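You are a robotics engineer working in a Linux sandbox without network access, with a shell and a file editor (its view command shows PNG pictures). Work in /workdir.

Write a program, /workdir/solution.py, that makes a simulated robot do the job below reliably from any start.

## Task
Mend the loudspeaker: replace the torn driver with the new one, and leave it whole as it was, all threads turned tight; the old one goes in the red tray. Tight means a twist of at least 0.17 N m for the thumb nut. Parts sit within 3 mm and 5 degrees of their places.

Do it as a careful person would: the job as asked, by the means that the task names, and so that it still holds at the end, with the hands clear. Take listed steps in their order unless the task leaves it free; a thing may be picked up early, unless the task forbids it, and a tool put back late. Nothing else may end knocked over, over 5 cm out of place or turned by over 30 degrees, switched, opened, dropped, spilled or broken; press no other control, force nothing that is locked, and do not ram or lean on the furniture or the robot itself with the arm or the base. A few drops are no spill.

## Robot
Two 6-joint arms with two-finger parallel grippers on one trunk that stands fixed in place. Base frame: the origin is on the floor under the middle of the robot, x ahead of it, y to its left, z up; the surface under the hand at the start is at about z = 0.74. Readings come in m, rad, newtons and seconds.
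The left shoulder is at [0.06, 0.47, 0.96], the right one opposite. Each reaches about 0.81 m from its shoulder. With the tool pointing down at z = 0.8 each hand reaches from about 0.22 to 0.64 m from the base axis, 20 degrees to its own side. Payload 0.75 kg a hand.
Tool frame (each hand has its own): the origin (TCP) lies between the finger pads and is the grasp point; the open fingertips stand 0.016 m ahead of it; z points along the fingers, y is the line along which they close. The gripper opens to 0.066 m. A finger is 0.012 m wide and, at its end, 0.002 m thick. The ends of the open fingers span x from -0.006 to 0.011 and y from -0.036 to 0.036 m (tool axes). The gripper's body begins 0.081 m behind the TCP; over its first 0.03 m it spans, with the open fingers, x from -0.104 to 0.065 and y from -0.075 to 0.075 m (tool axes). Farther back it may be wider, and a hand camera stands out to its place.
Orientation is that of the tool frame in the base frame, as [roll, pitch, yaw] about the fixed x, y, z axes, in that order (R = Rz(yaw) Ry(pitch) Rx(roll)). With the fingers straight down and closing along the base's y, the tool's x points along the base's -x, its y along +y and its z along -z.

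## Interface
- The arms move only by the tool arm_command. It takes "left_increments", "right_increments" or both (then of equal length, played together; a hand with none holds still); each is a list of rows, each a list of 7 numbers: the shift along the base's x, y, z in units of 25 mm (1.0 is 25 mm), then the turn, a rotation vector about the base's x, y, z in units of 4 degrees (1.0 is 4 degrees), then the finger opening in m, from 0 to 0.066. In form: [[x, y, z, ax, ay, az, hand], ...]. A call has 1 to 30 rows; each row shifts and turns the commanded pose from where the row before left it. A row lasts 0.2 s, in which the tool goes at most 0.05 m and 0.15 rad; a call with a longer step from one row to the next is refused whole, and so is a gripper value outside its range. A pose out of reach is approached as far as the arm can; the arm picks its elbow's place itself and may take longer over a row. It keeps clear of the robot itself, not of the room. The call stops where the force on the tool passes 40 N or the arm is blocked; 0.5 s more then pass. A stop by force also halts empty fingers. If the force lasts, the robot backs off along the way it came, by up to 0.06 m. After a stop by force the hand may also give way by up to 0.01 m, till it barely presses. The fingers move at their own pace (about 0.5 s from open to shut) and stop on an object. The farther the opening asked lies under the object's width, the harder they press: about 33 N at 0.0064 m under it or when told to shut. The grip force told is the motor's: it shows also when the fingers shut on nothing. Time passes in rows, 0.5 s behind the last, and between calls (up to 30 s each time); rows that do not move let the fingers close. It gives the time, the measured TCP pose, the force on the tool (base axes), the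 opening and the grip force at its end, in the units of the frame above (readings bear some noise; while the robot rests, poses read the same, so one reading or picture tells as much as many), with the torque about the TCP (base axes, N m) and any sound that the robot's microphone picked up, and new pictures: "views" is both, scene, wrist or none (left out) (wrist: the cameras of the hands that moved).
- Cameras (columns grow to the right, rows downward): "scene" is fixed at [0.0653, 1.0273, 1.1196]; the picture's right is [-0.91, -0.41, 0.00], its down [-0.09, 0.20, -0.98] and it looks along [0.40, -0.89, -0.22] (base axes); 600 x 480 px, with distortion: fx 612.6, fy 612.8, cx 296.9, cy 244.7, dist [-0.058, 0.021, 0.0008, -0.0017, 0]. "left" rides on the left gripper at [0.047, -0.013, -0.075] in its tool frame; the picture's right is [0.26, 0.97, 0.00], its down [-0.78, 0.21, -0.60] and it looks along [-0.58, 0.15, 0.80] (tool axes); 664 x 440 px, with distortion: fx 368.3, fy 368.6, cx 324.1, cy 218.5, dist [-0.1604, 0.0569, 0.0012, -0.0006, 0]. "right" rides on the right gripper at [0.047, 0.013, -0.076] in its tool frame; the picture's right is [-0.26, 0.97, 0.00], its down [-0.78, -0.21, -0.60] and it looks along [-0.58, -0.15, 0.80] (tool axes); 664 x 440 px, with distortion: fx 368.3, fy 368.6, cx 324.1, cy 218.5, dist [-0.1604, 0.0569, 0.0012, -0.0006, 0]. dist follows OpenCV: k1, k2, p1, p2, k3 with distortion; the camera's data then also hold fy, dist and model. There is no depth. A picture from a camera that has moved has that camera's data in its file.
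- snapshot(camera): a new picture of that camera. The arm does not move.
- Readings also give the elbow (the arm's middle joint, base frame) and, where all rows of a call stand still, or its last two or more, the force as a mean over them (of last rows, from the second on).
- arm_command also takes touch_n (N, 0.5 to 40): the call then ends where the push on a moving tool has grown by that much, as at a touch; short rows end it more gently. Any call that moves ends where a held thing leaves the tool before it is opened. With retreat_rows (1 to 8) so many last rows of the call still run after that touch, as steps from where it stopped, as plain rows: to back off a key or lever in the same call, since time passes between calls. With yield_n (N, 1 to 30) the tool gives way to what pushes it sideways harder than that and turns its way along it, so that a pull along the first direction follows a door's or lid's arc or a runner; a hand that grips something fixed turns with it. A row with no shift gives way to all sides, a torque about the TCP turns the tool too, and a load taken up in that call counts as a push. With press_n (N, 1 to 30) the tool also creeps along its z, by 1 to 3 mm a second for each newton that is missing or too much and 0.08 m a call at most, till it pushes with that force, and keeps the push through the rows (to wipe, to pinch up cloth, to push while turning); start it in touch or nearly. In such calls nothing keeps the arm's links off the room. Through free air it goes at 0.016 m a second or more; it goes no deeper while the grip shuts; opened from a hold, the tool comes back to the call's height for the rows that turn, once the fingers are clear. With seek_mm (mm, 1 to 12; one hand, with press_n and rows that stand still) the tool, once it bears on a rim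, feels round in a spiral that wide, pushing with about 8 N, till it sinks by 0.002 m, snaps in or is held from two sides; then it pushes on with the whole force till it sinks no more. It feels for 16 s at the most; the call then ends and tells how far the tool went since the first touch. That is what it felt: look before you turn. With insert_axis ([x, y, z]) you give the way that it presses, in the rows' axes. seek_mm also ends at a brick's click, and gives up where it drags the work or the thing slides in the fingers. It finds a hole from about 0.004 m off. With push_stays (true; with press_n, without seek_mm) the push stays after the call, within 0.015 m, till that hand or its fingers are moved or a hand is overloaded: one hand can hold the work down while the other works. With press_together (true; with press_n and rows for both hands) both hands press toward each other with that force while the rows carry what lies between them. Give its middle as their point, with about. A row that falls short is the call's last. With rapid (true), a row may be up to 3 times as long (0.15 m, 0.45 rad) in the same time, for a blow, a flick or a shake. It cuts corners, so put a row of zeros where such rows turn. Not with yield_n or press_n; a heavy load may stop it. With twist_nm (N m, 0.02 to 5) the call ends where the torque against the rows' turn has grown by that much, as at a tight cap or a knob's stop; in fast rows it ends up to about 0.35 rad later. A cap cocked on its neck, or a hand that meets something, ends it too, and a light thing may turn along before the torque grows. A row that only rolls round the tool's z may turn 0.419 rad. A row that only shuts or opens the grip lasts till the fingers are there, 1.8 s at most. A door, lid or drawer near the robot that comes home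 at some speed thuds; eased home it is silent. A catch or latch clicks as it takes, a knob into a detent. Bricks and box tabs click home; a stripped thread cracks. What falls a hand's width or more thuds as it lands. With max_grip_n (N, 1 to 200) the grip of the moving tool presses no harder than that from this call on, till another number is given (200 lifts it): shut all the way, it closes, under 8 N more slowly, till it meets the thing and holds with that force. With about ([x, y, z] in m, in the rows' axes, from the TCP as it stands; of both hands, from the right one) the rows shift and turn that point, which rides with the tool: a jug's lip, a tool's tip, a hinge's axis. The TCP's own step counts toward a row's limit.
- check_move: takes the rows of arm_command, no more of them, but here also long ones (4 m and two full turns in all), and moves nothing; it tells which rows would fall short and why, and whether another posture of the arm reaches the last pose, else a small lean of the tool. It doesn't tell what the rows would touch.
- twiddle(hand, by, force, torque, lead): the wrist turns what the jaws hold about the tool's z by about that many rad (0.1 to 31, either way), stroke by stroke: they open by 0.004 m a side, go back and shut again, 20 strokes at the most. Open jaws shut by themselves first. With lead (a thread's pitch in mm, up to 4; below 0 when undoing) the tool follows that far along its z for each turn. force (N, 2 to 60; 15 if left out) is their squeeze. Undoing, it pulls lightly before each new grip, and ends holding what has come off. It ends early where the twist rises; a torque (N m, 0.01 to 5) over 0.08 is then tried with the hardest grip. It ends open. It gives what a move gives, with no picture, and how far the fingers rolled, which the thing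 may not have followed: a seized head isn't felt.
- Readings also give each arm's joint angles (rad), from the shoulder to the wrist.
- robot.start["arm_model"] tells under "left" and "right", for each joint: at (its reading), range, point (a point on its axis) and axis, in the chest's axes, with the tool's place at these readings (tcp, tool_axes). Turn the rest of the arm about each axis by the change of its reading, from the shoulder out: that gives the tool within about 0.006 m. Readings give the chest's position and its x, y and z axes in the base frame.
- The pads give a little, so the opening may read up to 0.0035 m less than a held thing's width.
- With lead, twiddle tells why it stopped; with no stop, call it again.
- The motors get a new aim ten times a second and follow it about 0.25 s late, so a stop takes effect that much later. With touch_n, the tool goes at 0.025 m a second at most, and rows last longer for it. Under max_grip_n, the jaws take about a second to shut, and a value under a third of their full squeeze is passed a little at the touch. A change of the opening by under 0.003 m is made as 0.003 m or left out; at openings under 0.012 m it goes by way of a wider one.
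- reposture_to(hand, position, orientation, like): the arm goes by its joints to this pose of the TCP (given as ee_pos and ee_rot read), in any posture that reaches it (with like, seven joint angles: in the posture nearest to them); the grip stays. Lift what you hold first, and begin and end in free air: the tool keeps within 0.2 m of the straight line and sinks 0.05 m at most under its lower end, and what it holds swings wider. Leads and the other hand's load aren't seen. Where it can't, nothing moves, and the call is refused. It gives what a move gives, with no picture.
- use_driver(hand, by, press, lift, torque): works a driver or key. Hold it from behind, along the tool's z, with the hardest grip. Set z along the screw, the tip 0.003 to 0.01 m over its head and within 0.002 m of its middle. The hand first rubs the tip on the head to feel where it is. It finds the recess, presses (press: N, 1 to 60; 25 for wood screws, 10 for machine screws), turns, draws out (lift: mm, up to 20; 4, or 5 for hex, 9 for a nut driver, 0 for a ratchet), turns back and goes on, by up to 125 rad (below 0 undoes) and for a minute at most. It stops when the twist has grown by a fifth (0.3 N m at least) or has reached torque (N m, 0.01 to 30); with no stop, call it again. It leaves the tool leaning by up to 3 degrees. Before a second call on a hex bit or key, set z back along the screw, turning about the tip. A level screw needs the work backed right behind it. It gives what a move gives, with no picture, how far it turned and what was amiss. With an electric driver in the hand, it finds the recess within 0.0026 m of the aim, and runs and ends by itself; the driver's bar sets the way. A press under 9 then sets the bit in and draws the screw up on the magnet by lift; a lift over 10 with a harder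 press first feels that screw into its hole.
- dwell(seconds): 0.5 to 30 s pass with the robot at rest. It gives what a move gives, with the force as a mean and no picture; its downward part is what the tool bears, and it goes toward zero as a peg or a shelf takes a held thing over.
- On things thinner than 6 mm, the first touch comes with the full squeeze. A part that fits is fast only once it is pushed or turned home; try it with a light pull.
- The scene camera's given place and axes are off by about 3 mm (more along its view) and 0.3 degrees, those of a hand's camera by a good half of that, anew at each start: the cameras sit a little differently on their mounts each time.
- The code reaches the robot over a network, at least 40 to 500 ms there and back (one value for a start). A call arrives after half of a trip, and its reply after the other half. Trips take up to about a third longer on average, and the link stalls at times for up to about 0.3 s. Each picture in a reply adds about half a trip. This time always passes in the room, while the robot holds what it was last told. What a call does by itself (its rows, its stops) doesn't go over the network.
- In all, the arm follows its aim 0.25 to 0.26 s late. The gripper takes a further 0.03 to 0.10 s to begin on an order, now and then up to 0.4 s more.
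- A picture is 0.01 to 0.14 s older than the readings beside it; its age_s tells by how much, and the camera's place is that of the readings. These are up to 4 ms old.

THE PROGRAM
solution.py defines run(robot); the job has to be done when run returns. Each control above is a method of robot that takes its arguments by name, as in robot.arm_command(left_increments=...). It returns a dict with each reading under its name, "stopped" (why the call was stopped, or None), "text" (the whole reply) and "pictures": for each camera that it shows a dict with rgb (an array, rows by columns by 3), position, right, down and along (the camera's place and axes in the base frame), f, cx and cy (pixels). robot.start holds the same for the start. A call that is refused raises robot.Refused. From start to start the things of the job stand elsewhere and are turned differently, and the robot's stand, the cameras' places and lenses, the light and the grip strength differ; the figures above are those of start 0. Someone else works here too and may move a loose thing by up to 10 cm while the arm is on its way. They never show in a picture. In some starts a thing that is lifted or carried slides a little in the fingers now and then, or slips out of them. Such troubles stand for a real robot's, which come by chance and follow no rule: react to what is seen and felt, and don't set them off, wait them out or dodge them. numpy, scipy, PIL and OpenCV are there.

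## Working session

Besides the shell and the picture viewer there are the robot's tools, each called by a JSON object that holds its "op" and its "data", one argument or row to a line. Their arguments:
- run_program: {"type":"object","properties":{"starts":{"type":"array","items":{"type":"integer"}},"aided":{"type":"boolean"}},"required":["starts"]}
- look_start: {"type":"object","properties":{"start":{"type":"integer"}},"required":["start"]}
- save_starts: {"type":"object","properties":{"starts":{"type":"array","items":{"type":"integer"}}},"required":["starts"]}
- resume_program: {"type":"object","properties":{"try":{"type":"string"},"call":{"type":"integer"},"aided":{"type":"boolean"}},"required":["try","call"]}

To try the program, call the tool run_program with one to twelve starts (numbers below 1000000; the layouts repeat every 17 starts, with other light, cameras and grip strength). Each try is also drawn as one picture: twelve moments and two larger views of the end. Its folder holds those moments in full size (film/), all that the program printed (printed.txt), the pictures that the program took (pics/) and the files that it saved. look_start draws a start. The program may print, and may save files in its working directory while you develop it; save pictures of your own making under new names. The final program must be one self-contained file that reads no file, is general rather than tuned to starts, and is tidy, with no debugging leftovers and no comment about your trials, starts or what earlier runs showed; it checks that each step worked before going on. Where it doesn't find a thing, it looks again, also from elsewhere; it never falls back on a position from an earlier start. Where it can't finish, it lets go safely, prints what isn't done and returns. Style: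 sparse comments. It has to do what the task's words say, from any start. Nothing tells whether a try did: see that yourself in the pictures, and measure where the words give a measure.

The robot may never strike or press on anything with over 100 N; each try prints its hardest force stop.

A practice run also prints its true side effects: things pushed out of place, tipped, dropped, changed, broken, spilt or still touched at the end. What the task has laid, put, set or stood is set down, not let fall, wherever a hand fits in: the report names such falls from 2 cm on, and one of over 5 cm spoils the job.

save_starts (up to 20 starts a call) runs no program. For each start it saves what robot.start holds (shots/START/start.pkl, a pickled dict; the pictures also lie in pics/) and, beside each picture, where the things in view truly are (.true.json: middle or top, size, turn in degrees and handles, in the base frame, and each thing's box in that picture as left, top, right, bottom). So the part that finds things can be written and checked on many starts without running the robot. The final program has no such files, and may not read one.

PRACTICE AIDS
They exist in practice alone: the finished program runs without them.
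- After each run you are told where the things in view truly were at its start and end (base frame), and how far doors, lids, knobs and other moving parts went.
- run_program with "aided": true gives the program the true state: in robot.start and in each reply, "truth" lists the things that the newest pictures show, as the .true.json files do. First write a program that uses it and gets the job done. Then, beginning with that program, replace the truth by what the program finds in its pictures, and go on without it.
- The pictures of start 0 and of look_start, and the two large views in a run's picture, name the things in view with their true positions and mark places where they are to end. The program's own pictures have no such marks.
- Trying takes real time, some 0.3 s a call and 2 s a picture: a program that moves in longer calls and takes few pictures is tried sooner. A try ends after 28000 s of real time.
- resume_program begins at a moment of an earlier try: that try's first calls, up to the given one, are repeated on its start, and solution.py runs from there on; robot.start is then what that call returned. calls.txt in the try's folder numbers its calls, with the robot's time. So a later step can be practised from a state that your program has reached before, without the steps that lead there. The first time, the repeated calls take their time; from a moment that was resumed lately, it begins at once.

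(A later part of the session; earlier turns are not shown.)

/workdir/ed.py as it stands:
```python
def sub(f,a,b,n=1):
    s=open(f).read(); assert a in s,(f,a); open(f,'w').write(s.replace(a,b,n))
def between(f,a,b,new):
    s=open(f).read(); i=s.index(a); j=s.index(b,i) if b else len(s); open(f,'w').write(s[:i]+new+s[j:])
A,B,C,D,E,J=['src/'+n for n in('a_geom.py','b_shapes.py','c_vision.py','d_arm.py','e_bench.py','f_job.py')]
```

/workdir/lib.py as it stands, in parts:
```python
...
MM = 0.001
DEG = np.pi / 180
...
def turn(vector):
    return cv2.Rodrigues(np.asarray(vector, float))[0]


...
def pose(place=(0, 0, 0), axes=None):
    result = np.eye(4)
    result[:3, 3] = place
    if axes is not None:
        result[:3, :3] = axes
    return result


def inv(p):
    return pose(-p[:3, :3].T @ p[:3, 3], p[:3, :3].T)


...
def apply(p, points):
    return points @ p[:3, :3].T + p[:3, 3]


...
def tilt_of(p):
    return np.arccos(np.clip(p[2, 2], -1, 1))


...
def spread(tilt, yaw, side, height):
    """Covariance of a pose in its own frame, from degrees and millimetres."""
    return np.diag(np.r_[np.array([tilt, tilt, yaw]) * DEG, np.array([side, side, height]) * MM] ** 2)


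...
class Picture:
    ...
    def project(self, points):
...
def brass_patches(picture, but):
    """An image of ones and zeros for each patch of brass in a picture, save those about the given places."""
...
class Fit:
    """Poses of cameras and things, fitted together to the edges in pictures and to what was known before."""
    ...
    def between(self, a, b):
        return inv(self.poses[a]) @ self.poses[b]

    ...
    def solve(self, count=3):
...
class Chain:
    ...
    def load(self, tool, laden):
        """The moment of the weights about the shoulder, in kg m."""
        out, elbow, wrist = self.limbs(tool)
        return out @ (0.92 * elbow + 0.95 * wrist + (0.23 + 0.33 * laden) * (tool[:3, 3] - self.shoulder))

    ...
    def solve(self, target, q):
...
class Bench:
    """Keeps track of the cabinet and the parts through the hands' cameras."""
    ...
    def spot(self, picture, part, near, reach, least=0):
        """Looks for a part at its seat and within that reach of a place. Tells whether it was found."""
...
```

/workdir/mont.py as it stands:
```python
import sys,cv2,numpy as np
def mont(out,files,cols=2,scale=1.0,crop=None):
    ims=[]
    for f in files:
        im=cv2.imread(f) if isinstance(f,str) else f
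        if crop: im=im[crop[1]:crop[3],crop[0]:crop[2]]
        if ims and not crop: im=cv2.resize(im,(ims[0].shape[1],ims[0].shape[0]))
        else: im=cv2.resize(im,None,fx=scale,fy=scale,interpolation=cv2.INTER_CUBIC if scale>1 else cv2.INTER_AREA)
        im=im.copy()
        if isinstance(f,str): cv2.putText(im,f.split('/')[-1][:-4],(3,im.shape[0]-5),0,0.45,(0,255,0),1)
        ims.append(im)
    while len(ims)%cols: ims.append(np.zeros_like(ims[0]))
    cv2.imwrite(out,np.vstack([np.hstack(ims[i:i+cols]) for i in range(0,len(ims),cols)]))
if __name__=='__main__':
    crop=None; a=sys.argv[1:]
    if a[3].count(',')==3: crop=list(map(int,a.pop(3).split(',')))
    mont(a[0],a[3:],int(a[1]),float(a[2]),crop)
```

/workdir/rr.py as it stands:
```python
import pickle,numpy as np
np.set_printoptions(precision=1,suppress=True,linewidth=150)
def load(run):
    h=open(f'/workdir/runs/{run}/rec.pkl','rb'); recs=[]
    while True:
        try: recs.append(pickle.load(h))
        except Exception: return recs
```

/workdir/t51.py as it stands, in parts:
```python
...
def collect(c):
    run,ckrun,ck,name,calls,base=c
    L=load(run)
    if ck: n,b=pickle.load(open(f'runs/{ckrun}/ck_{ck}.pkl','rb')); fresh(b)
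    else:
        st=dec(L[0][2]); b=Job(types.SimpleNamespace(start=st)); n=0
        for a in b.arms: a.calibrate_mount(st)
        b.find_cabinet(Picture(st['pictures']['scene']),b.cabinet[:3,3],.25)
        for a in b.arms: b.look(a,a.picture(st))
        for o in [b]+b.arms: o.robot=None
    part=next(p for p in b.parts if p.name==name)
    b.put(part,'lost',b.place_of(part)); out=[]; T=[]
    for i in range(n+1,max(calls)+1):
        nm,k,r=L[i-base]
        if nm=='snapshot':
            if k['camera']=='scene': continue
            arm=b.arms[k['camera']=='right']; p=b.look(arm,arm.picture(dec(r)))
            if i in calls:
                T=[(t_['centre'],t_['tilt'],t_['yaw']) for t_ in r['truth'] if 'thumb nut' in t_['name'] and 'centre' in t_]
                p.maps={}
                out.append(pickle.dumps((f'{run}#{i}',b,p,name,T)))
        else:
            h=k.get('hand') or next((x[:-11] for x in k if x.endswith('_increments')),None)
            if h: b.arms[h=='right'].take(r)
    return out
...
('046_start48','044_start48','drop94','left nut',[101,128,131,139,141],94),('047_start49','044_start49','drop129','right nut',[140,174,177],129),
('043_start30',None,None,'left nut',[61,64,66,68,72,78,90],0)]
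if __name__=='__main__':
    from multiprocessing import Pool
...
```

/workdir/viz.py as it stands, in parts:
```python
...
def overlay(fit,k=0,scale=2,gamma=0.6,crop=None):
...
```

```bash
cd /workdir && grep -n "=====" runs/050_start30/log.txt; awk '/===== 3/,0' runs/050_start30/log.txt | cut -c1-210 | grep -v "^      miss\|corr\|seek" | head -90
```

```text
1:===== 0 take_off_nut left nut
86:===== 1 take_off_nut right nut
199:===== 2 take_off_guard guard
245:===== 3 take_off_nut left nut
===== 3 take_off_nut left nut
  #178 t428 arm_ r n3 d[ 0.  -0.3 -4.7] r1  -> [ 389.1 -462.3  925.1] F[-0.5  0.1 -0.4] T[0.07, 0.04, 0.0] w36.9 g0
  look #179 r 1.7s cab 0.00/0 jump [-0.00 -0.00 -0.00 |  -0.00   0.00  -0.00] gg:0.84/72 nd:0.68/236
  #180 t431 repo r n1 d[0 0 0] r0  -> [ 272.  -410.1 1021.7] F[2.3 0.6 0.1] T[0.06, -0.08, 0.02] w36.9 g0
  #181 t432 repo l n1 d[0 0 0] r0  -> [ 267.8  400.  1020.7] F[-0.2 -0.6  0.4] T[-0.01, 0.0, 0.02] w66.0 g0
  #182 t435 arm_ l n13 d[  99.6 -355.2  -76.4] r35  -> [369.2  48.2 938.6] F[-2.8  3.7 -0.2] T[-0.06, -0.08, 0.01] w66.0 g0
  look #183 l 2.2s cab 0.76/371 jump [ 0.15  0.01  0.01 |   0.52   0.16   0.24] rn:0.71/14 ls:0.74/24 rs:0.66/43 td:0.74/750
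  look #184 l 7.7s cab 0.76/372 jump [ 0.05  0.01 -0.01 |  -0.22   0.52  -0.12] rn:0.67/14 ls:0.74/28 rs:0.68/43 td:0.74/749
  #185 t443 arm_ l n4 d[58.2 -3.3 -9.8] r8  -> [425.7  44.3 929.4] F[-1.6  2.1  0.1] T[0.05, 0.09, -0.02] w66.0 g0
  look #186 l 1.5s cab 0.79/206 jump [ 0.04 -0.07  0.02 |  -0.10   0.01  -0.03] rn:0.75/105 ls:0.82/80 td:0.71/706
  #187 t446 arm_ l n3 d[ 2.6 -8.7  0. ] r1  -> [428.3  34.  929.5] F[0.  0.2 0.7] T[0.05, 0.04, -0.03] w66.0 g0
  look #188 l 1.4s cab 0.80/224 jump [ 0.01 -0.03 -0.07 |   0.03  -0.12  -0.11] rn:0.75/118 ls:0.83/78 td:0.72/624
  #189 t450 arm_ l n4 d[-43.   29.6  21.5] r8  -> [388.5  60.1 937.7] F[ 3.4 -5.1  0.4] T[-0.05, -0.08, 0.02] w66.0 g0
  look #190 l 1.6s cab 0.77/408 jump [ 0.01 -0.01 -0.07 |   0.30  -0.45   0.20] ls:0.78/64 rs:0.65/45 td:0.75/705
  #191 t453 arm_ l n5 d[-92.8   6.9  -3.9] r8  -> [294.   70.  939.5] F[ 1.7 -2.8  0.9] T[0.06, 0.0, 0.01] w66.0 g0
  look #192 l 1.5s cab 0.74/366 jump [ 0.02 -0.19 -0.00 |   0.44   0.02   0.25] rn:0.77/63 rs:0.69/34 td:0.71/470
  #193 t456 arm_ l n6 d[134.  -34.2 -18.2] r10  -> [429.6  37.8 927.4] F[-3.1  4.4 -1.3] T[-0.06, -0.07, -0.02] w66.0 g0
  look #194 l 1.4s cab 0.79/211 jump [ 0.03 -0.04  0.07 |   0.20   0.27   0.00] rn:0.76/117 ls:0.81/81 td:0.71/650
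RECOVER left nut astray [-69.40  9.70 139.71 | 440.46  27.09 857.65] tilt 52
     TRUTH thumb nut [0.438, 0.022, 0.857] -40.0 59
     TRUTH thumb nut [0.36, -0.052, 0.857] 137.0 0
     TRUTH loudspeaker cabinet [0.421, 0.008, 0.816] -99.0 0
PRINT Trying again, as the left nut is out of reach
  #195 t471 arm_ l n3 d[3.4 1.4 3.6] r0  -> [430.2  37.3 927.8] F[-2.5  3.  -0.9] T[0.02, -0.05, 0.0] w36.9 g0
  look #196 l 1.9s cab 0.81/192 jump [ 0.01 -0.01 -0.02 |   0.01  -0.10  -0.03] rn:0.75/117 ls:0.82/83 td:0.71/588
  #197 t472 arm_ l n3 d[-13.2   3.1   9.2] r1  -> [419.7  39.6 928.7] F[ 4.4 -5.3 -0.1] T[-0.09, -0.06, -0.04] w66.0 g0
  look #198 l 1.4s cab 0.79/235 jump [ 0.04 -0.04 -0.01 |  -0.07   0.09  -0.09] rn:0.76/85 ls:0.83/77 td:0.70/736
  #199 t476 arm_ l n4 d[-36.5  21.2   9. ] r6  -> [383.3  60.1 939.1] F[ 3.4 -4.2 -0.3] T[-0.09, -0.03, -0.01] w66.0 g0
  look #200 l 1.5s cab 0.70/382 jump [ 0.05 -0.03  0.05 |  -0.11  -0.13   0.39] ls:0.78/59 rs:0.68/55 td:0.76/732
  #201 t479 arm_ l n5 d[-93.8   6.6  -3.6] r8  -> [287.   67.3 940.4] F[ 1.4 -3.1 -1. ] T[0.06, 0.01, -0.03] w66.0 g0
  look #202 l 1.5s cab 0.73/363 jump [ 0.03 -0.15 -0.04 |   0.32  -0.07   0.12] rn:0.74/63 rs:0.65/42 td:0.71/431
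  #203 t482 arm_ l n7 d[139.4 -35.5 -18.3] r10  -> [425.3  32.7 926.7] F[-3.   5.1 -1.6] T[-0.08, -0.03, 0.0] w66.0 g0
  look #204 l 1.4s cab 0.80/228 jump [-0.02 -0.08 -0.00 |   0.09   0.33  -0.02] rn:0.74/118 ls:0.84/84 td:0.71/685
  #205 t487 repo l n1 d[0 0 0] r0  -> [ 270.1  398.4 1022.1] F[ 1.  -0.6  0.2] T[0.02, -0.08, -0.01] w66.0 g0
  #206 t487 repo r n1 d[0 0 0] r0  -> [ 270.5 -410.5 1022.6] F[0.6 0.3 0.6] T[0.0, 0.04, 0.02] w36.9 g0
  #207 t490 arm_ r n10 d[113.1 238.4 -81.6] r24  -> [ 383.4 -174.1  937.6] F[-2.  -1.5 -0.5] T[0.09, -0.06, -0.03] w66.0 g0
  look #208 r 1.9s cab 0.69/218 jump [ 0.10 -0.03 -0.06 |   0.53   0.82   0.14] rs:0.66/26 td:0.74/142 nd:0.76/409
  #209 t492 repo r n1 d[0 0 0] r0  -> [ 272.2 -408.8 1021.1] F[1.6 0.8 0.1] T[0.04, -0.06, 0.0] w66.0 g0
  #210 t495 arm_ l n9 d[ 111.6 -186.   -79.4] r19  -> [378.5 215.6 938.9] F[-1.9  1.4 -0.9] T[0.03, -0.03, -0.03] w66.0 g0
  look #211 l 1.7s cab 0.69/148 jump [-0.29  0.08  0.01 |  -1.09  -1.01   0.77] ls:0.42/8 td:0.71/32 rt:0.55/305
  #212 t496 repo l n1 d[0 0 0] r0  -> [378.7 215.4 939. ] F[-0.6  1.   0.1] T[0.03, 0.0, 0.01] w66.0 g0
  #213 t498 arm_ l n7 d[  93.5 -139.6   -8.1] r12  -> [471.2  75.4 928.5] F[-3.8  3.7 -1.1] T[-0.07, -0.07, 0.05] w66.0 g0
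  look #214 l 1.5s cab 0.72/167 jump [-0.06 -0.04 -0.01 |  -0.02  -0.33   0.10] ls:0.84/10 rs:0.74/22 td:0.67/416
  #215 t502 repo l n1 d[0 0 0] r0  -> [ 269.3  397.9 1021.3] F[ 2.  -1.2  0.3] T[-0.04, -0.1, 0.0] w66.0 g0
  #216 t504 arm_ r n7 d[109.3  78.5 -80.1] r5  -> [ 375.5 -333.5  939.4] F[-1.4 -1.3 -0.9] T[-0.05, 0.07, 0.01] w66.0 g0
  look #217 r 1.8s cab 0.75/6 jump [-0.00  0.00 -0.00 |   0.00   0.00  -0.00] gg:0.74/630 nd:0.72/613
  #218 t506 repo r n1 d[0 0 0] r0  -> [ 272.7 -409.  1021. ] F[2.3 0.9 0.7] T[0.06, -0.12, -0.02] w66.0 g0
  #219 t508 arm_ l n6 d[110.9 -27.  -79.6] r4  -> [373.2 371.3 939.6] F[-2.1  0.6  0.7] T[-0.01, 0.08, 0.01] w66.0 g0
  look #220 l 1.6s cab 0.00/0 jump [ 0.00 -0.00 -0.00 |   0.00   0.00   0.00] rt:0.58/242
  #221 t511 repo l n1 d[0 0 0] r0  -> [374.8 372.4 939.7] F[-1.5  0.8 -1.2] T[-0.03, 0.06, -0.02] w66.0 g0
  #222 t514 arm_ l n10 d[ 218.7 -142.6   -6.9] r15  -> [596.8 230.8 928.5] F[-5.   2.3 -1.3] T[-0.06, -0.09, 0.02] w66.0 g0
  look #223 l 1.3s cab 0.00/0 jump [ 0.00 -0.00  0.00 |   0.00  -0.00   0.00] 
  #224 t517 repo l n1 d[0 0 0] r0  -> [ 269.4  398.6 1021.5] F[ 2.5 -0.7 -0.2] T[0.0, -0.09, 0.0] w66.0 g0
  #225 t518 repo r n1 d[0 0 0] r0  -> [ 270.5 -410.  1020.4] F[1.5 1.7 0.1] T[0.06, -0.03, 0.01] w66.0 g0
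  #226 t521 arm_ r n10 d[208.4 155.3 -79.2] r9  -> [ 474.9 -257.3  939. ] F[-3.8 -1.6 -1.3] T[0.06, -0.07, 0.0] w66.0 g0
  look #227 r 1.7s cab 0.66/16 jump [-0.00 -0.00  0.00 |   0.00  -0.00   0.00] nd:0.72/58
  #228 t523 repo r n1 d[0 0 0] r0  -> [ 272.  -408.7 1021. ] F[2.  0.4 0.2] T[0.07, -0.05, -0.03] w66.0 g0
  #229 t524 repo l n1 d[0 0 0] r0  -> [ 268.4  399.2 1020.7] F[ 1.1 -0.2  0.4] T[0.01, -0.06, -0.01] w66.0 g0
  #230 t526 arm_ l n9 d[ 208.7 -103.4  -78.3] r3  -> [475.4 297.6 940.1] F[-2.9  1.1 -0.1] T[-0.01, -0.05, 0.03] w66.0 g0
  look #231 l 1.8s cab 0.82/12 jump [ 0.00  0.00 -0.00 |   0.00  -0.00   0.00] rt:0.51/204
  #232 t530 arm_ l n6 d[102.1 -55.6  -8.5] r6  -> [576.7 242.2 927.9] F[-4.3  1.1 -0.6] T[0.0, -0.05, 0.04] w66.0 g0
  look #233 l 1.4s cab 0.00/0 jump [ 0.00  0.00  0.00 |   0.00  -0.00   0.00] 
--- grasp left nut left cost 52 lean 94 rel -0 heading 179 gap 7.1 slack 122 load 0.83 2.6s
--- grasp left nut left cost 52 lean 94 rel -0 heading 179 gap 7.1 slack 122 load 0.83 2.5s
  #234 t544 arm_ l n30 d[ 4.9 -2.5 63.1] r102  -> [584.2 239.  978.6] F[ 5.1 -2.8  0. ] T[0.0, 0.12, 0.01] w40.9 g0
  #235 t548 arm_ l n17 d[ 3.4 -2.  10.2] r58  -> [587.7 236.5 990.2] F[ 4.9 -1.5  0. ] T[0.06, 0.04, 0.06] w40.9 g0
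  look #236 l 1.6s cab 0.82/8 jump [ 0.00 -0.00 -0.00 |   0.00   0.00   0.00] 
  #237 t551 arm_ l n8 d[   2.    -1.5 -212.3] r2  -> [586.7 233.5 837.5] F[-0.4  0.  -2. ] T[-0.03, -0.07, -0.03] w40.9 g0 stops so far: 1, the hardest at 40 N stopped in row 8 (left hand): the force on the too
RECOVER left nut astray [-159.23  0.96 81.37 | 603.73 237.34 757.58] tilt 126
     TRUTH thumb nut [0.438, 0.022, 0.857] -40.0 59
     TRUTH thumb nut [0.36, -0.052, 0.857] 137.0 0
     TRUTH loudspeaker cabinet [0.421, 0.008, 0.816] -99.0 0
PRINT Trying again, as the left arm fell short: stopped in row 8 (left hand): the force on the tool passed its limit at 40 N (the readings are from after the stop); the commanded pose is now the measured one
  #238 t552 arm_ l n3 d[ 3.1 -3.   9.5] r1  -> [590.3 233.2 845.4] F[ 1.2 -0.7 -1.8] T[0.04, 0.08, 0.03] w36.9 g0 stops so far: 1, the hardest at 40 N
  #239 t554 arm_ l n8 d[  2.6  -0.7 103. ] r2  -> [596.2 229.3 945.2] F[ 0.3  0.1 -1.8] T[-0.03, -0.06, -0.07] w36.9 g0 stops so far: 1, the hardest at 40 N
  look #240 l 1.6s cab 0.86/2 jump [-0.00  0.00 -0.00 |   0.00   0.00   0.00] 
  #241 t556 repo l n1 d[0 0 0] r0  -> [592.8 231.6 939.9] F[ 2.3 -1.2  0.2] T[-0.01, -0.03, -0.01] w36.9 g0 stops so far: 1, the hardest at 40 N
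  #242 t562 arm_ l n30 d[-34.9   7.9   9.3] r108  -> [555.8 239.7 954.5] F[-4.2  1.4 -1.3] T[-0.03, -0.11, -0.04] w66.0 g0 stops so far: 1, the hardest at 40 N
  #243 t566 arm_ l n16 d[-19.4   3.9 -15.2] r53  -> [536.7 244.6 939.3] F[-5.3  2.5  0. ] T[-0.04, -0.06, -0.01] w66.0 g0 stops so far: 1, the hardest at 40 N
  look #244 l 1.3s cab 0.86/23 jump [ 0.00 -0.00  0.00 |   0.00  -0.00  -0.00] 
  #245 t569 arm_ l n4 d[54.1  6.  -9.8] r7  -> [589.6 251.8 927.1] F[-4.4  1.6 -0.9] T[0.04, 0.11, -0.04] w66.0 g0 stops so far: 1, the hardest at 40 N
  look #246 l 1.3s cab 0.00/0 jump [-0.00 -0.00  0.00 |  -0.00  -0.00   0.00] 
  #247 t575 arm_ l n7 d[-154.5   -1.    15.9] r8  -> [438.6 249.1 940.5] F[ 3.9 -1.3 -1.3] T[0.0, 0.01, -0.01] w66.0 g0 stops so far: 1, the hardest at 40 N
  look #248 l 1.7s cab 0.44/23 jump [-0.00 -0.00  0.00 |  -0.00  -0.00   0.00] rt:0.54/246
  #249 t578 arm_ l n7 d[  72.3 -138.9  -16.2] r14  -> [506.1 110.5 927.5] F[-3.5  3.8 -0.5] T[-0.08, -0.02, 0.04] w66.0 g0 stops so far: 1, the hardest at 40 N
  look #250 l 1.4s cab 0.71/95 jump [-0.10  0.05  0.01 |  -0.44  -0.65   0.47] td:0.72/207
  #251 t582 arm_ l n6 d[-80.8 -79.5  -0.4] r13  -> [426.9  31.5 928.3] F[-0.4  1.   0.8] T[0.03, 0.07, -0.01] w66.0 g0 stops so far: 1, the hardest at 40 N
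  look #252 l 1.9s cab 0.79/230 jump [-0.01 -0.08 -0.03 |   0.14   0.25  -0.06] rn:0.74/119 ls:0.82/77 td:0.71/632
RECOVER left nut astray [-70.00 23.45 122.42 | 445.96  23.43 854.97] tilt 59
     TRUTH thumb nut [0.438, 0.022, 0.857] -40.0 59
```

```bash
cd /workdir && awk '/===== 3/,0' runs/050_start30/log.txt | cut -c1-200 | grep "seek #\(186\|188\|190\|192\|194\|198\|204\|231\|233\|252\)" | awk '{k=$2; if (c[k]++<4) print}' ; awk '/#252 l/,0' runs/050_start30/log.txt | cut -c1-200 | grep -v "^      miss\|seek" | tail -50; python3 mont.py v/m.png 2 0.8 runs/050_start30/ov/0186.jpg runs/050_start30/ov/0192.jpg runs/050_start30/ov/0233.jpg $(ls runs/050_start30/ov/*.jpg | tail -1)
```

```text
    seek #186 left nut 0.41 8 [ 0.11  2.46  0.01 | 437.16  28.32 845.44] tilt 2 moved [ 0.11  2.46  0.01 |  -2.21   1.88  -4.01]
    seek #186 left nut 0.46 5 [47.39 -13.30 -165.23 | 443.39  28.17 855.42] tilt 33 moved [14.67 -24.25 -0.08 |   2.55   0.53   0.48]
    seek #186 left nut 0.42 10 [-38.77 40.91 72.41 | 438.48  20.61 854.60] tilt 52 moved [-6.02 -2.89  0.18 |   1.89  -2.29  -1.91]
    seek #188 left nut 0.44 6 [-4.64 -6.20  0.04 | 436.84  28.90 856.24] tilt 8 moved [-4.64 -6.20  0.04 |  -2.60   2.59   6.78]
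    seek #188 left nut 0.42 9 [61.49 12.37 -140.58 | 445.22  29.56 853.47] tilt 47 moved [ 3.21 -8.30  0.06 |   3.21   2.41  -2.01]
    seek #188 left nut 0.42 9 [-35.91 37.90 73.26 | 438.88  20.32 853.19] tilt 48 moved [-5.71 -6.77  0.40 |   3.13  -2.58  -2.60]
    seek #188 left nut 0.40 7 [-0.06  2.25 -0.00 | 437.34  28.16 845.12] tilt 2 moved [-0.06  2.25 -0.00 |  -2.03   1.72  -4.34]
    seek #190 left nut 0.43 9 [-0.63 -4.25  0.04 | 436.47  29.69 849.33] tilt 4 moved [-0.63 -4.25  0.04 |  -2.84   3.17  -0.13]
    seek #190 left nut 0.41 8 [-39.76 41.18 72.67 | 437.36  21.00 856.06] tilt 53 moved [-6.70 -2.16  0.31 |   0.79  -1.91  -0.95]
    seek #190 left nut 0.41 9 [-41.81 40.82 83.15 | 438.61  20.52 855.05] tilt 53 moved [-0.63 -2.07 -0.11 |   1.16  -1.69  -2.18]
    seek #192 left nut 0.55 18 [-69.33  9.80 139.68 | 440.49  27.08 857.60] tilt 52 moved [-6.87 -3.29  0.00 |  -0.23  -0.84   0.35]
    seek #194 left nut 0.43 4 [-4.87 -5.31  0.01 | 436.57  29.42 856.98] tilt 7 moved [-4.87 -5.31  0.01 |  -3.00   3.13   7.55]
    seek #194 left nut 0.40 6 [59.67 10.38 -141.90 | 445.43  29.15 852.77] tilt 45 moved [ 4.39 -10.15  0.07 |   3.88   2.87  -2.22]
    seek #194 left nut 0.42 10 [-36.50 38.03 73.04 | 439.06  20.27 853.18] tilt 49 moved [-5.97 -6.32  0.13 |   3.06  -2.63  -2.69]
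    seek #194 left nut 0.55 18 [-69.40  9.70 139.71 | 440.46  27.09 857.65] tilt 52 moved [-6.96 -3.26  0.00 |  -0.25  -0.85   0.39]
    seek #198 left nut 0.43 11 [ 1.91  0.73  0.01 | 437.73  28.48 844.95] tilt 2 moved [ 1.91  0.73  0.01 |  -1.80   2.16  -4.48]
    seek #198 left nut 0.41 9 [67.48 13.37 -138.59 | 445.41  29.72 854.14] tilt 51 moved [ 3.70 -3.67  0.01 |   2.49   2.49  -1.81]
    seek #198 left nut 0.41 9 [-37.29 40.27 72.08 | 438.39  20.18 853.92] tilt 51 moved [-5.13 -4.17 -0.02 |   2.35  -2.24  -2.40]
    seek #204 left nut 0.42 12 [ 0.68  1.58  0.02 | 440.38  26.12 847.88] tilt 2 moved [ 0.68  1.58  0.02 |   0.83  -0.07  -1.54]
    seek #204 left nut 0.41 5 [-31.99 36.88 61.36 | 437.84  20.69 853.06] tilt 46 moved [-9.78 -9.34  0.21 |   4.33  -2.81  -1.04]
    seek #204 left nut 0.41 8 [-34.42 37.85 72.48 | 438.58  20.39 853.11] tilt 48 moved [-4.37 -7.58  0.04 |   3.26  -2.23  -2.49]
    seek #204 left nut 0.45 9 [-65.69 26.98 111.43 | 438.64  21.98 857.86] tilt 59 moved [-8.48  3.43 -0.00 |  -1.63   1.04  -1.19]
    seek #231 left nut 0.44 8 [-2.91 54.41 11.68 | 597.41 336.90 747.98] tilt 54 moved [ 4.56 -0.74  0.01 |  -0.78   1.88   0.16]
    seek #231 left nut 0.45 9 [-0.98 54.29  0.51 | 596.77 338.00 748.79] tilt 54 moved [-1.06 -0.71 -0.00 |  -1.22   0.32   0.94]
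    seek #231 left nut 0.44 8 [ 1.49 55.45 -10.82 | 596.88 339.17 748.80] tilt 55 moved [-6.24  0.15  0.00 |  -1.42   1.33   0.68]
    seek #231 left nut 0.47 10 [ 2.20 54.21 -11.33 | 592.73 238.07 748.60] tilt 54 moved [-5.31 -1.02 -0.01 |  -1.15  -0.60   0.72]
    seek #233 left nut 0.44 7 [-0.32 51.40  0.16 | 565.78 248.90 748.25] tilt 51 moved [-0.34 -3.60 -0.00 |  -2.55   3.78  -1.89]
    seek #233 left nut 0.46 8 [72.66 63.62 -76.55 | 578.43 249.42 753.64] tilt 87 moved [-7.22 -2.83 -0.01 |  -1.38   0.93   5.65]
    seek #233 left nut 0.47 10 [ 2.20 54.21 -11.33 | 592.73 238.07 748.60] tilt 54 moved [-5.31 -1.02 -0.01 |  -1.15  -0.60   0.72]
    seek #233 left nut 0.46 9 [ 1.92 55.00 -1.00 | 592.94 237.12 748.23] tilt 55 moved [ 2.08  0.01 -0.00 |  -0.71  -0.18   0.70]
    seek #252 left nut 0.42 12 [ 0.40  1.89  0.01 | 440.54  25.47 847.62] tilt 2 moved [ 0.40  1.89  0.01 |   0.95  -0.18  -1.82]
    seek #252 left nut 0.48 9 [-2.52 -0.33  0.07 | 439.70  26.20 849.33] tilt 3 moved [-2.52 -0.33  0.07 |  -0.32   2.67  -0.11]
    seek #252 left nut 0.52 11 [-67.24 26.18 111.61 | 444.78  21.71 854.57] tilt 60 moved [-9.75  4.17 -0.04 |   1.71  -2.97  -2.19]
    seek #252 left nut 0.61 18 [-70.00 23.45 122.42 | 445.96  23.43 854.97] tilt 59 moved [-4.37  3.52 -0.05 |   1.08  -2.51  -2.40]
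  look #252 l 1.9s cab 0.79/230 jump [-0.01 -0.08 -0.03 |   0.14   0.25  -0.06] rn:0.74/119 ls:0.82/77 td:0.71/632
RECOVER left nut astray [-70.00 23.45 122.42 | 445.96  23.43 854.97] tilt 59
     TRUTH thumb nut [0.438, 0.022, 0.857] -40.0 59
     TRUTH thumb nut [0.36, -0.052, 0.857] 137.0 0
     TRUTH loudspeaker cabinet [0.421, 0.008, 0.816] -99.0 0
PRINT Trying again, as the left nut is out of reach
  #253 t596 arm_ l n3 d[-1.8  0.9  4.9] r0  -> [427.2  31.8 926.6] F[ 2.7 -2.9  0.4] T[0.05, 0.01, 0.01] w36.9 g0 stops so far: 1, the hardest at 40 N
  look #254 l 1.5s cab 0.80/210 jump [ 0.00 -0.02  0.01 |   0.04  -0.01  -0.03] rn:0.75/119 ls:0.83/79 td:0.71/610
  #255 t597 arm_ l n3 d[-4.4  7.2 10.1] r1  -> [423.5  39.4 929.8] F[ 2.4 -3.1 -0.6] T[-0.08, -0.04, 0.05] w66.0 g0 stops so far: 1, the hardest at 40 N
  look #256 l 1.5s cab 0.78/219 jump [ 0.05 -0.04 -0.01 |   0.28   0.04  -0.12] rn:0.75/105 ls:0.83/78 td:0.71/704
  #257 t600 arm_ l n4 d[-37.   20.    7.6] r7  -> [387.2  59.4 939.3] F[ 3.2 -3.6  0.5] T[-0.04, -0.13, 0.0] w66.0 g0 stops so far: 1, the hardest at 40 N
  look #258 l 1.5s cab 0.74/403 jump [ 0.03  0.05  0.02 |  -0.40  -0.05   0.29] ls:0.78/63 rs:0.69/55 td:0.76/716
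  #259 t604 arm_ l n5 d[-93.9   6.9  -3.7] r8  -> [292.3  66.7 940.2] F[ 2.8 -3.1 -0.1] T[0.1, 0.01, 0.0] w66.0 g0 stops so far: 1, the hardest at 40 N
  look #260 l 1.4s cab 0.74/366 jump [ 0.01 -0.15 -0.00 |   0.41  -0.08   0.25] rn:0.77/63 rs:0.66/43 td:0.71/445
  #261 t607 arm_ l n6 d[136.6 -33.3 -18.3] r11  -> [429.2  36.3 929.8] F[-1.2  1.5  0.5] T[0.07, 0.07, -0.02] w66.0 g0 stops so far: 1, the hardest at 40 N
  look #262 l 1.5s cab 0.80/217 jump [ 0.09 -0.05 -0.02 |  -0.02   0.38  -0.23] rn:0.74/117 ls:0.83/82 td:0.71/627
--- grasp left nut right cost 120 lean 40 rel -0 heading 92 gap -0.5 slack 79 load 0.87 1.6s
--- grasp left nut right cost 120 lean 40 rel -0 heading 92 gap -0.5 slack 79 load 0.87 1.6s
  #263 t625 repo l n1 d[0 0 0] r0  -> [ 269.3  398.9 1021.3] F[ 1.2 -0.7  0.1] T[0.02, -0.07, 0.04] w66.0 g0 stops so far: 1, the hardest at 40 N
  #264 t625 repo r n1 d[0 0 0] r0  -> [ 269.9 -410.1 1020. ] F[ 1.6  0.1 -0.8] T[-0.03, -0.1, 0.02] w66.0 g0 stops so far: 1, the hardest at 40 N
  #265 t632 arm_ r n28 d[154.3 445.4  -7.5] r88  -> [ 423.5   33.2 1005. ] F[-1.9 -2.7 -0.5] T[-0.05, 0.05, -0.06] w40.9 g0 stops so far: 1, the hardest at 40 N
  look #266 r 2.0s cab 0.72/100 jump [-0.13 -0.15 -0.16 |   0.74  -0.92   0.60] ln:0.74/48 ls:0.69/60 td:0.66/291
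  #267 t634 arm_ r n5 d[   1.5    1.3 -105.2] r5  -> [425.3  35.6 906.3] F[0.6 1.4 1.3] T[-0.03, 0.05, -0.11] w40.9 g0 stops so far: 1, the hardest at 40 N
  look #268 r 1.9s cab 0.63/133 jump [ 0.09 -0.21 -0.08 |   0.28  -0.43   0.20] ln:0.54/79 ls:0.73/63 td:0.61/401
  #269 t635 arm_ r n1 d[ 2.7 -1.9  0. ] r0  -> [426.5  34.6 904.5] F[-1.4 -2.9 -0.3] T[0.01, -0.04, 0.06] w40.9 g0 stops so far: 1, the hardest at 40 N
      corr [-0.   0.  -0.5  0.3 -2.1 -0. ] > [ 0.1 -0.2 -0.4  0.5 -0.6  1.8] cmd [-5. -0.  0. -0. -0.  3.] got [-2.  3. -1. -1.  1. -1.] lag [-3. -8. -2. -7. -3.  9.]
    sink from [  0.8   0.1 -33.1]
  #270 t637 arm_ r n5 d[  0.8   1.6 -25.8] r0  -> [423.8  39.2 882.8] F[-0.4  1.9  3. ] T[0.01, 0.02, -0.08] w36.9 g0 stops so far: 1, the hardest at 40 N
  #271 t638 arm_ r n1 d[ 3.4 -3.1 -3.9] r1  -> [423.9  38.8 877.4] F[-2.2  0.8  3.1] T[0.07, 0.08, 0.02] w36.9 g0 stops so far: 1, the hardest at 40 N
      corr [ 0.1  0.3 -0.6 -0.3 -4.6 -4. ] > [-0.   0.3 -0.4  0.1 -4.2  1.4] cmd [-7.  6.  0. -0. -0.  4.] got [-0.  8.  3. -7. -5. 15.] lag [-17.  -3.  -6.   0.   4.  -2.]
  #272 t638 arm_ r n1 d[ 3.1 -3.  -4. ] r1  -> [423.8  38.6 876.9] F[-2.1 -0.4  4.5] T[0.09, 0.12, 0.02] w36.6 g0 stops so far: 1, the hardest at 40 N
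      corr [-0.   0.3 -0.4 -0.6 -4.4 -4. ] > [-0.1  0.2 -0.3 -0.3 -4.4 -3.5] cmd [-7.  6.  0. -0. -0.  0.] got [-0.  1. -1.  3.  1. -1.] lag [-24.   2.  -5.  -3.   2.  -1.]
  #273 t639 arm_ r n1 d[ 3.1 -3.  -3.9] r1  -> [423.9  38.7 876.9] F[-5.3 -0.8  8.1] T[0.1, 0.4, -0.01] w36.6 g0 stops so far: 1, the hardest at 40 N
      corr [-0.1  0.2 -0.3 -0.4 -4.4 -4. ] > [-0.1  0.3 -0.3 -0.5 -4.3 -4. ] cmd [-7.  6.  0. -0. -0.  0.] got [ 0.  1. -0. -1.  0.  1.] lag [-30.   8.  -4.  -1.   2.  -2.]
    sink False [ 3.1 -3.2 -5.7]
RECOVER left nut astray [-70.45 25.56 121.44 | 445.57  20.72 852.46] tilt 60
     TRUTH thumb nut [0.44, 0.023, 0.857] -39.0 64
     TRUTH thumb nut [0.36, -0.052, 0.857] 137.0 0
     TRUTH loudspeaker cabinet [0.421, 0.008, 0.816] -99.0 0
PRINT TROUBLE in 3 take_off_nut left nut the fingers were held up above the left nut
     TRUTH new driver [0.392, -0.276, 0.774] 51.0 0
     TRUTH spacer sleeve [0.432, 0.073, 0.865] -99.0 0
     TRUTH spacer sleeve [0.412, -0.059, 0.865] -99.0 0
     TRUTH speaker guard [0.388, -0.459, 0.749] -30.0 0
     TRUTH thumb nut [0.44, 0.023, 0.857] -39.0 64
     TRUTH thumb nut [0.36, -0.052, 0.857] 137.0 0
     TRUTH torn driver [0.422, 0.007, 0.836] -99.0 0
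     TRUTH loudspeaker cabinet [0.421, 0.008, 0.816] -99.0 0
```

View /workdir/v/m.png

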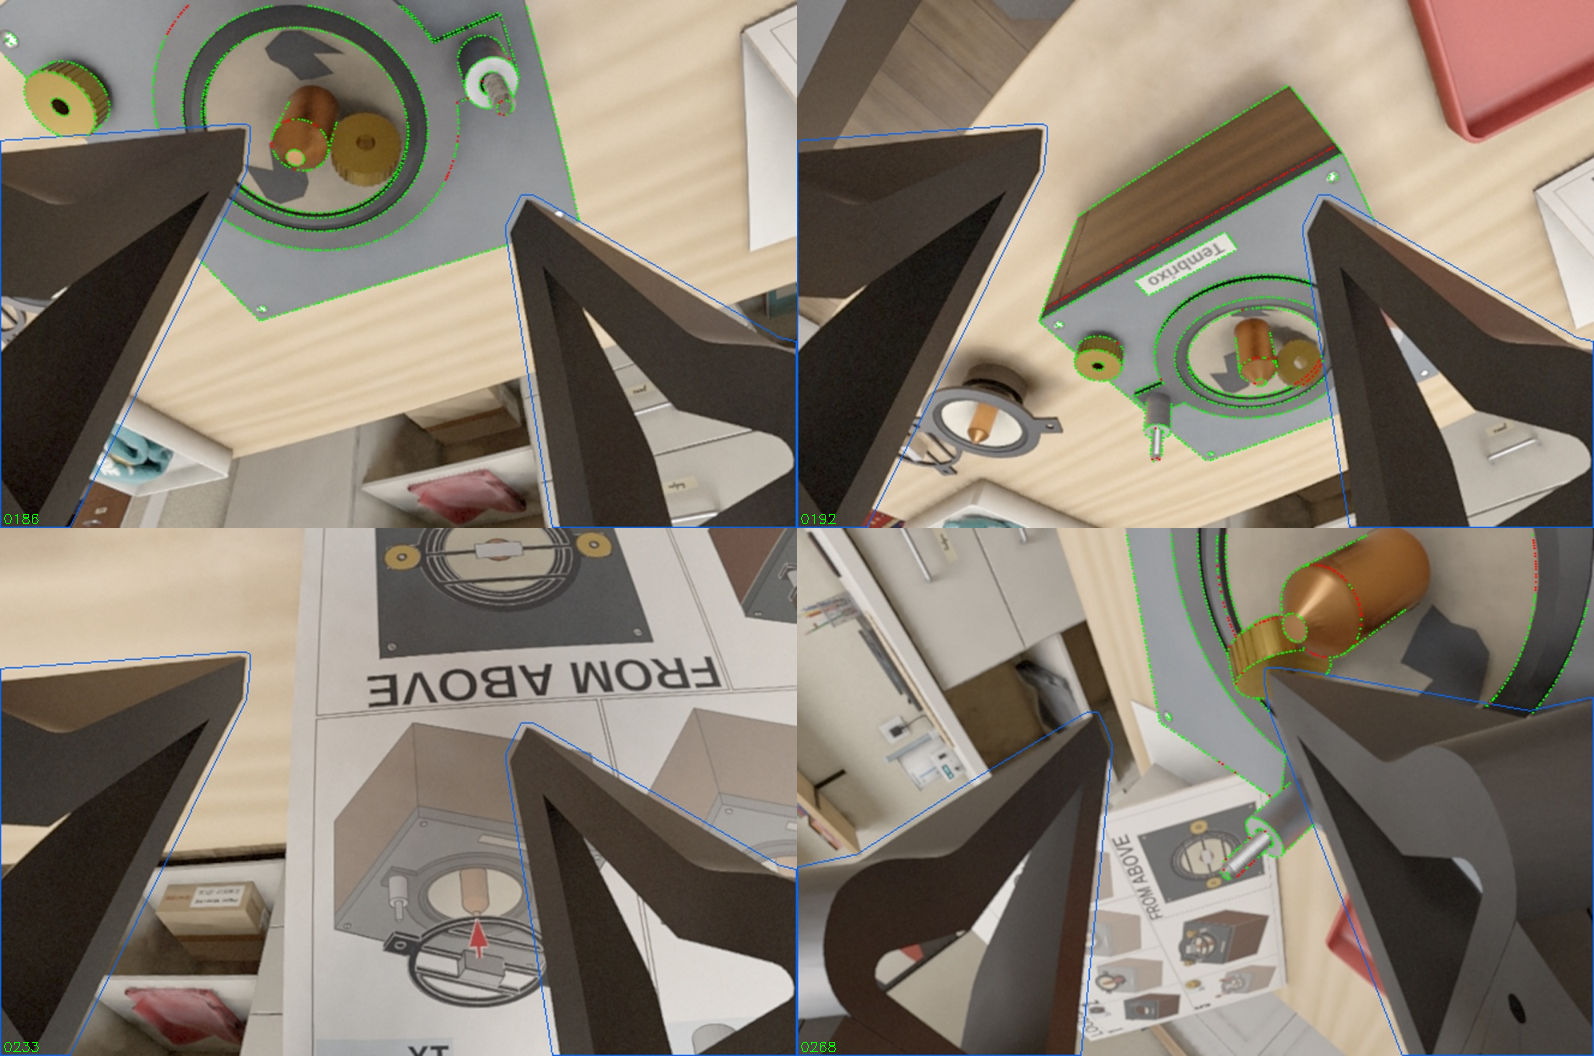

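```bash
cd /workdir && grep "seek #23[13]" runs/050_start30/log.txt | cut -c1-130 | sort -k6 -n -r | head -5; python3 - <<'E'
from ed import *
between('t51.py',"('043_start30',None","if __name__","""('050_start30','043_start30','drop59','left nut',[61,64,66,68],59),('050_start30','050_start30','2','left nut',[184,186,188,190,192,194,198,204,214,223,231,233,244,246,250,252,262],59)]
""")
sub('t51.py',"if nm=='snapshot':\n","if nm=='snapshot':\n            if i>184 and run=='050_start30' and i not in calls: continue\n")
E
python3 t51.py; cat > t56.py <<'E'
import sys,pickle; sys.path.insert(0,'/workdir')
from viz import *
import lib
R=[x for x in map(pickle.loads,pickle.load(open('v/nuts.pkl','rb'))) if x[0].startswith('050') and int(x[0].split('#')[1]) in (186,190,192,204,214,252,262)]
rows=[[],[],[]]
for tag,b,p,name,T in R:
    part=b.nuts[0]; c=np.array([.438,.022,.857])
    u,v=p.project(apply(inv(p.camera),c)[None])[0].astype(int)
    crop=(u-55,v-55,u+55,v+55)
    m=np.uint8(sum(brass_patches(p,[])))
    im=cv2.resize((255*(p.rgb[v-55:v+55,u-55:u+55,::-1]/255)**.6).astype(np.uint8),None,fx=2,fy=2); m=cv2.resize(m[v-55:v+55,u-55:u+55],None,fx=2,fy=2,interpolation=0)
    cv2.drawContours(im,cv2.findContours(m,cv2.RETR_LIST,cv2.CHAIN_APPROX_NONE)[0],-1,(255,0,0),1); rows[0].append(im)
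    log=[]; old=lib.Bench.seek; solve=lib.Fit.solve; last=[None]
    def keep(self,*a): last[0]=self; return solve(self,*a)
    lib.Fit.solve=keep
    def seek(self,*a): x=old(self,*a); log.append((*x,last[0])); return x
    lib.Bench.seek=seek; b.spot(p,part,c,0.03); log.sort(key=lambda x:-x[1]); rows[1].append(overlay(log[0][3],scale=2,crop=crop)); best=log[0]
    axes=turn(Z*140*DEG)@turn(Y*59*DEG); w=pose(c+[.002,0,0]-axes@Z*.007,axes); b.seek(p,part,w,spread(8,4,4,4)); rows[2].append(overlay(log[-1][3],scale=2,crop=crop))
    lib.Bench.seek=old; lib.Fit.solve=solve
    for s,e,w,f in best,log[-1]: print(tag,f'{s:.2f} {e:.0f} {(apply(w,Z*.007)/MM).round()} t{tilt_of(w)/DEG:3.0f} y{np.arctan2(w[1,2],w[0,2])/DEG:4.0f}')
cv2.imwrite('v/m.png',np.vstack([np.hstack(r) for r in rows]))
E
python3 t56.py
```

```text
    seek #233 left nut 0.51 15 [-159.23  0.96 81.37 | 603.73 237.34 757.58] tilt 126 moved [ 1.33  0.86  0.00 |   0.07  -0.93   0.
    seek #231 left nut 0.51 15 [-159.23  0.96 81.37 | 603.73 237.34 757.58] tilt 126 moved [ 1.33  0.86  0.00 |   0.07  -0.93   0.
    seek #231 left nut 0.49 12 [-157.74 -13.41 80.55 | 607.45 338.21 758.17] tilt 126 moved [10.29  1.69 -0.04 |  -0.53   0.39  -0
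    seek #231 left nut 0.49 11 [-156.48  0.61 87.40 | 606.53 337.61 758.03] tilt 122 moved [ 0.86 -3.37 -0.00 |  -0.93  -1.51   0.
    seek #231 left nut 0.46 11 [-154.51 18.26 81.44 | 607.20 336.48 758.55] tilt 125 moved [-2.91 -0.37 -0.00 |  -1.00  -0.40  -0.
47
050_start30#186 0.42 10 [439.  26. 859.] t 53 y  83
050_start30#186 0.59 32 [442.  25. 856.] t 59 y 141
050_start30#190 0.41 9 [438.  26. 859.] t 53 y  90
050_start30#190 0.54 22 [442.  25. 855.] t 59 y 141
050_start30#192 0.55 18 [435.  29. 862.] t 52 y 159
050_start30#192 0.50 15 [440.  25. 857.] t 58 y 141
050_start30#204 0.42 12 [441.  26. 855.] t  2 y -23
050_start30#204 0.61 35 [442.  25. 855.] t 60 y 141Traceback (most recent call last):
  File "/workdir/t56.py", line 11, in <module>
    im=cv2.resize((255*(p.rgb[v-55:v+55,u-55:u+55,::-1]/255)**.6).astype(np.uint8),None,fx=2,fy=2); m=cv2.resize(m[v-55:v+55,u-55:u+55],None,fx=2,fy=2,interpolation=0)
cv2.error: OpenCV(4.12.0) /io/opencv/modules/imgproc/src/resize.cpp:4208: error: (-215:Assertion failed) !ssize.empty() in function 'resize'
```

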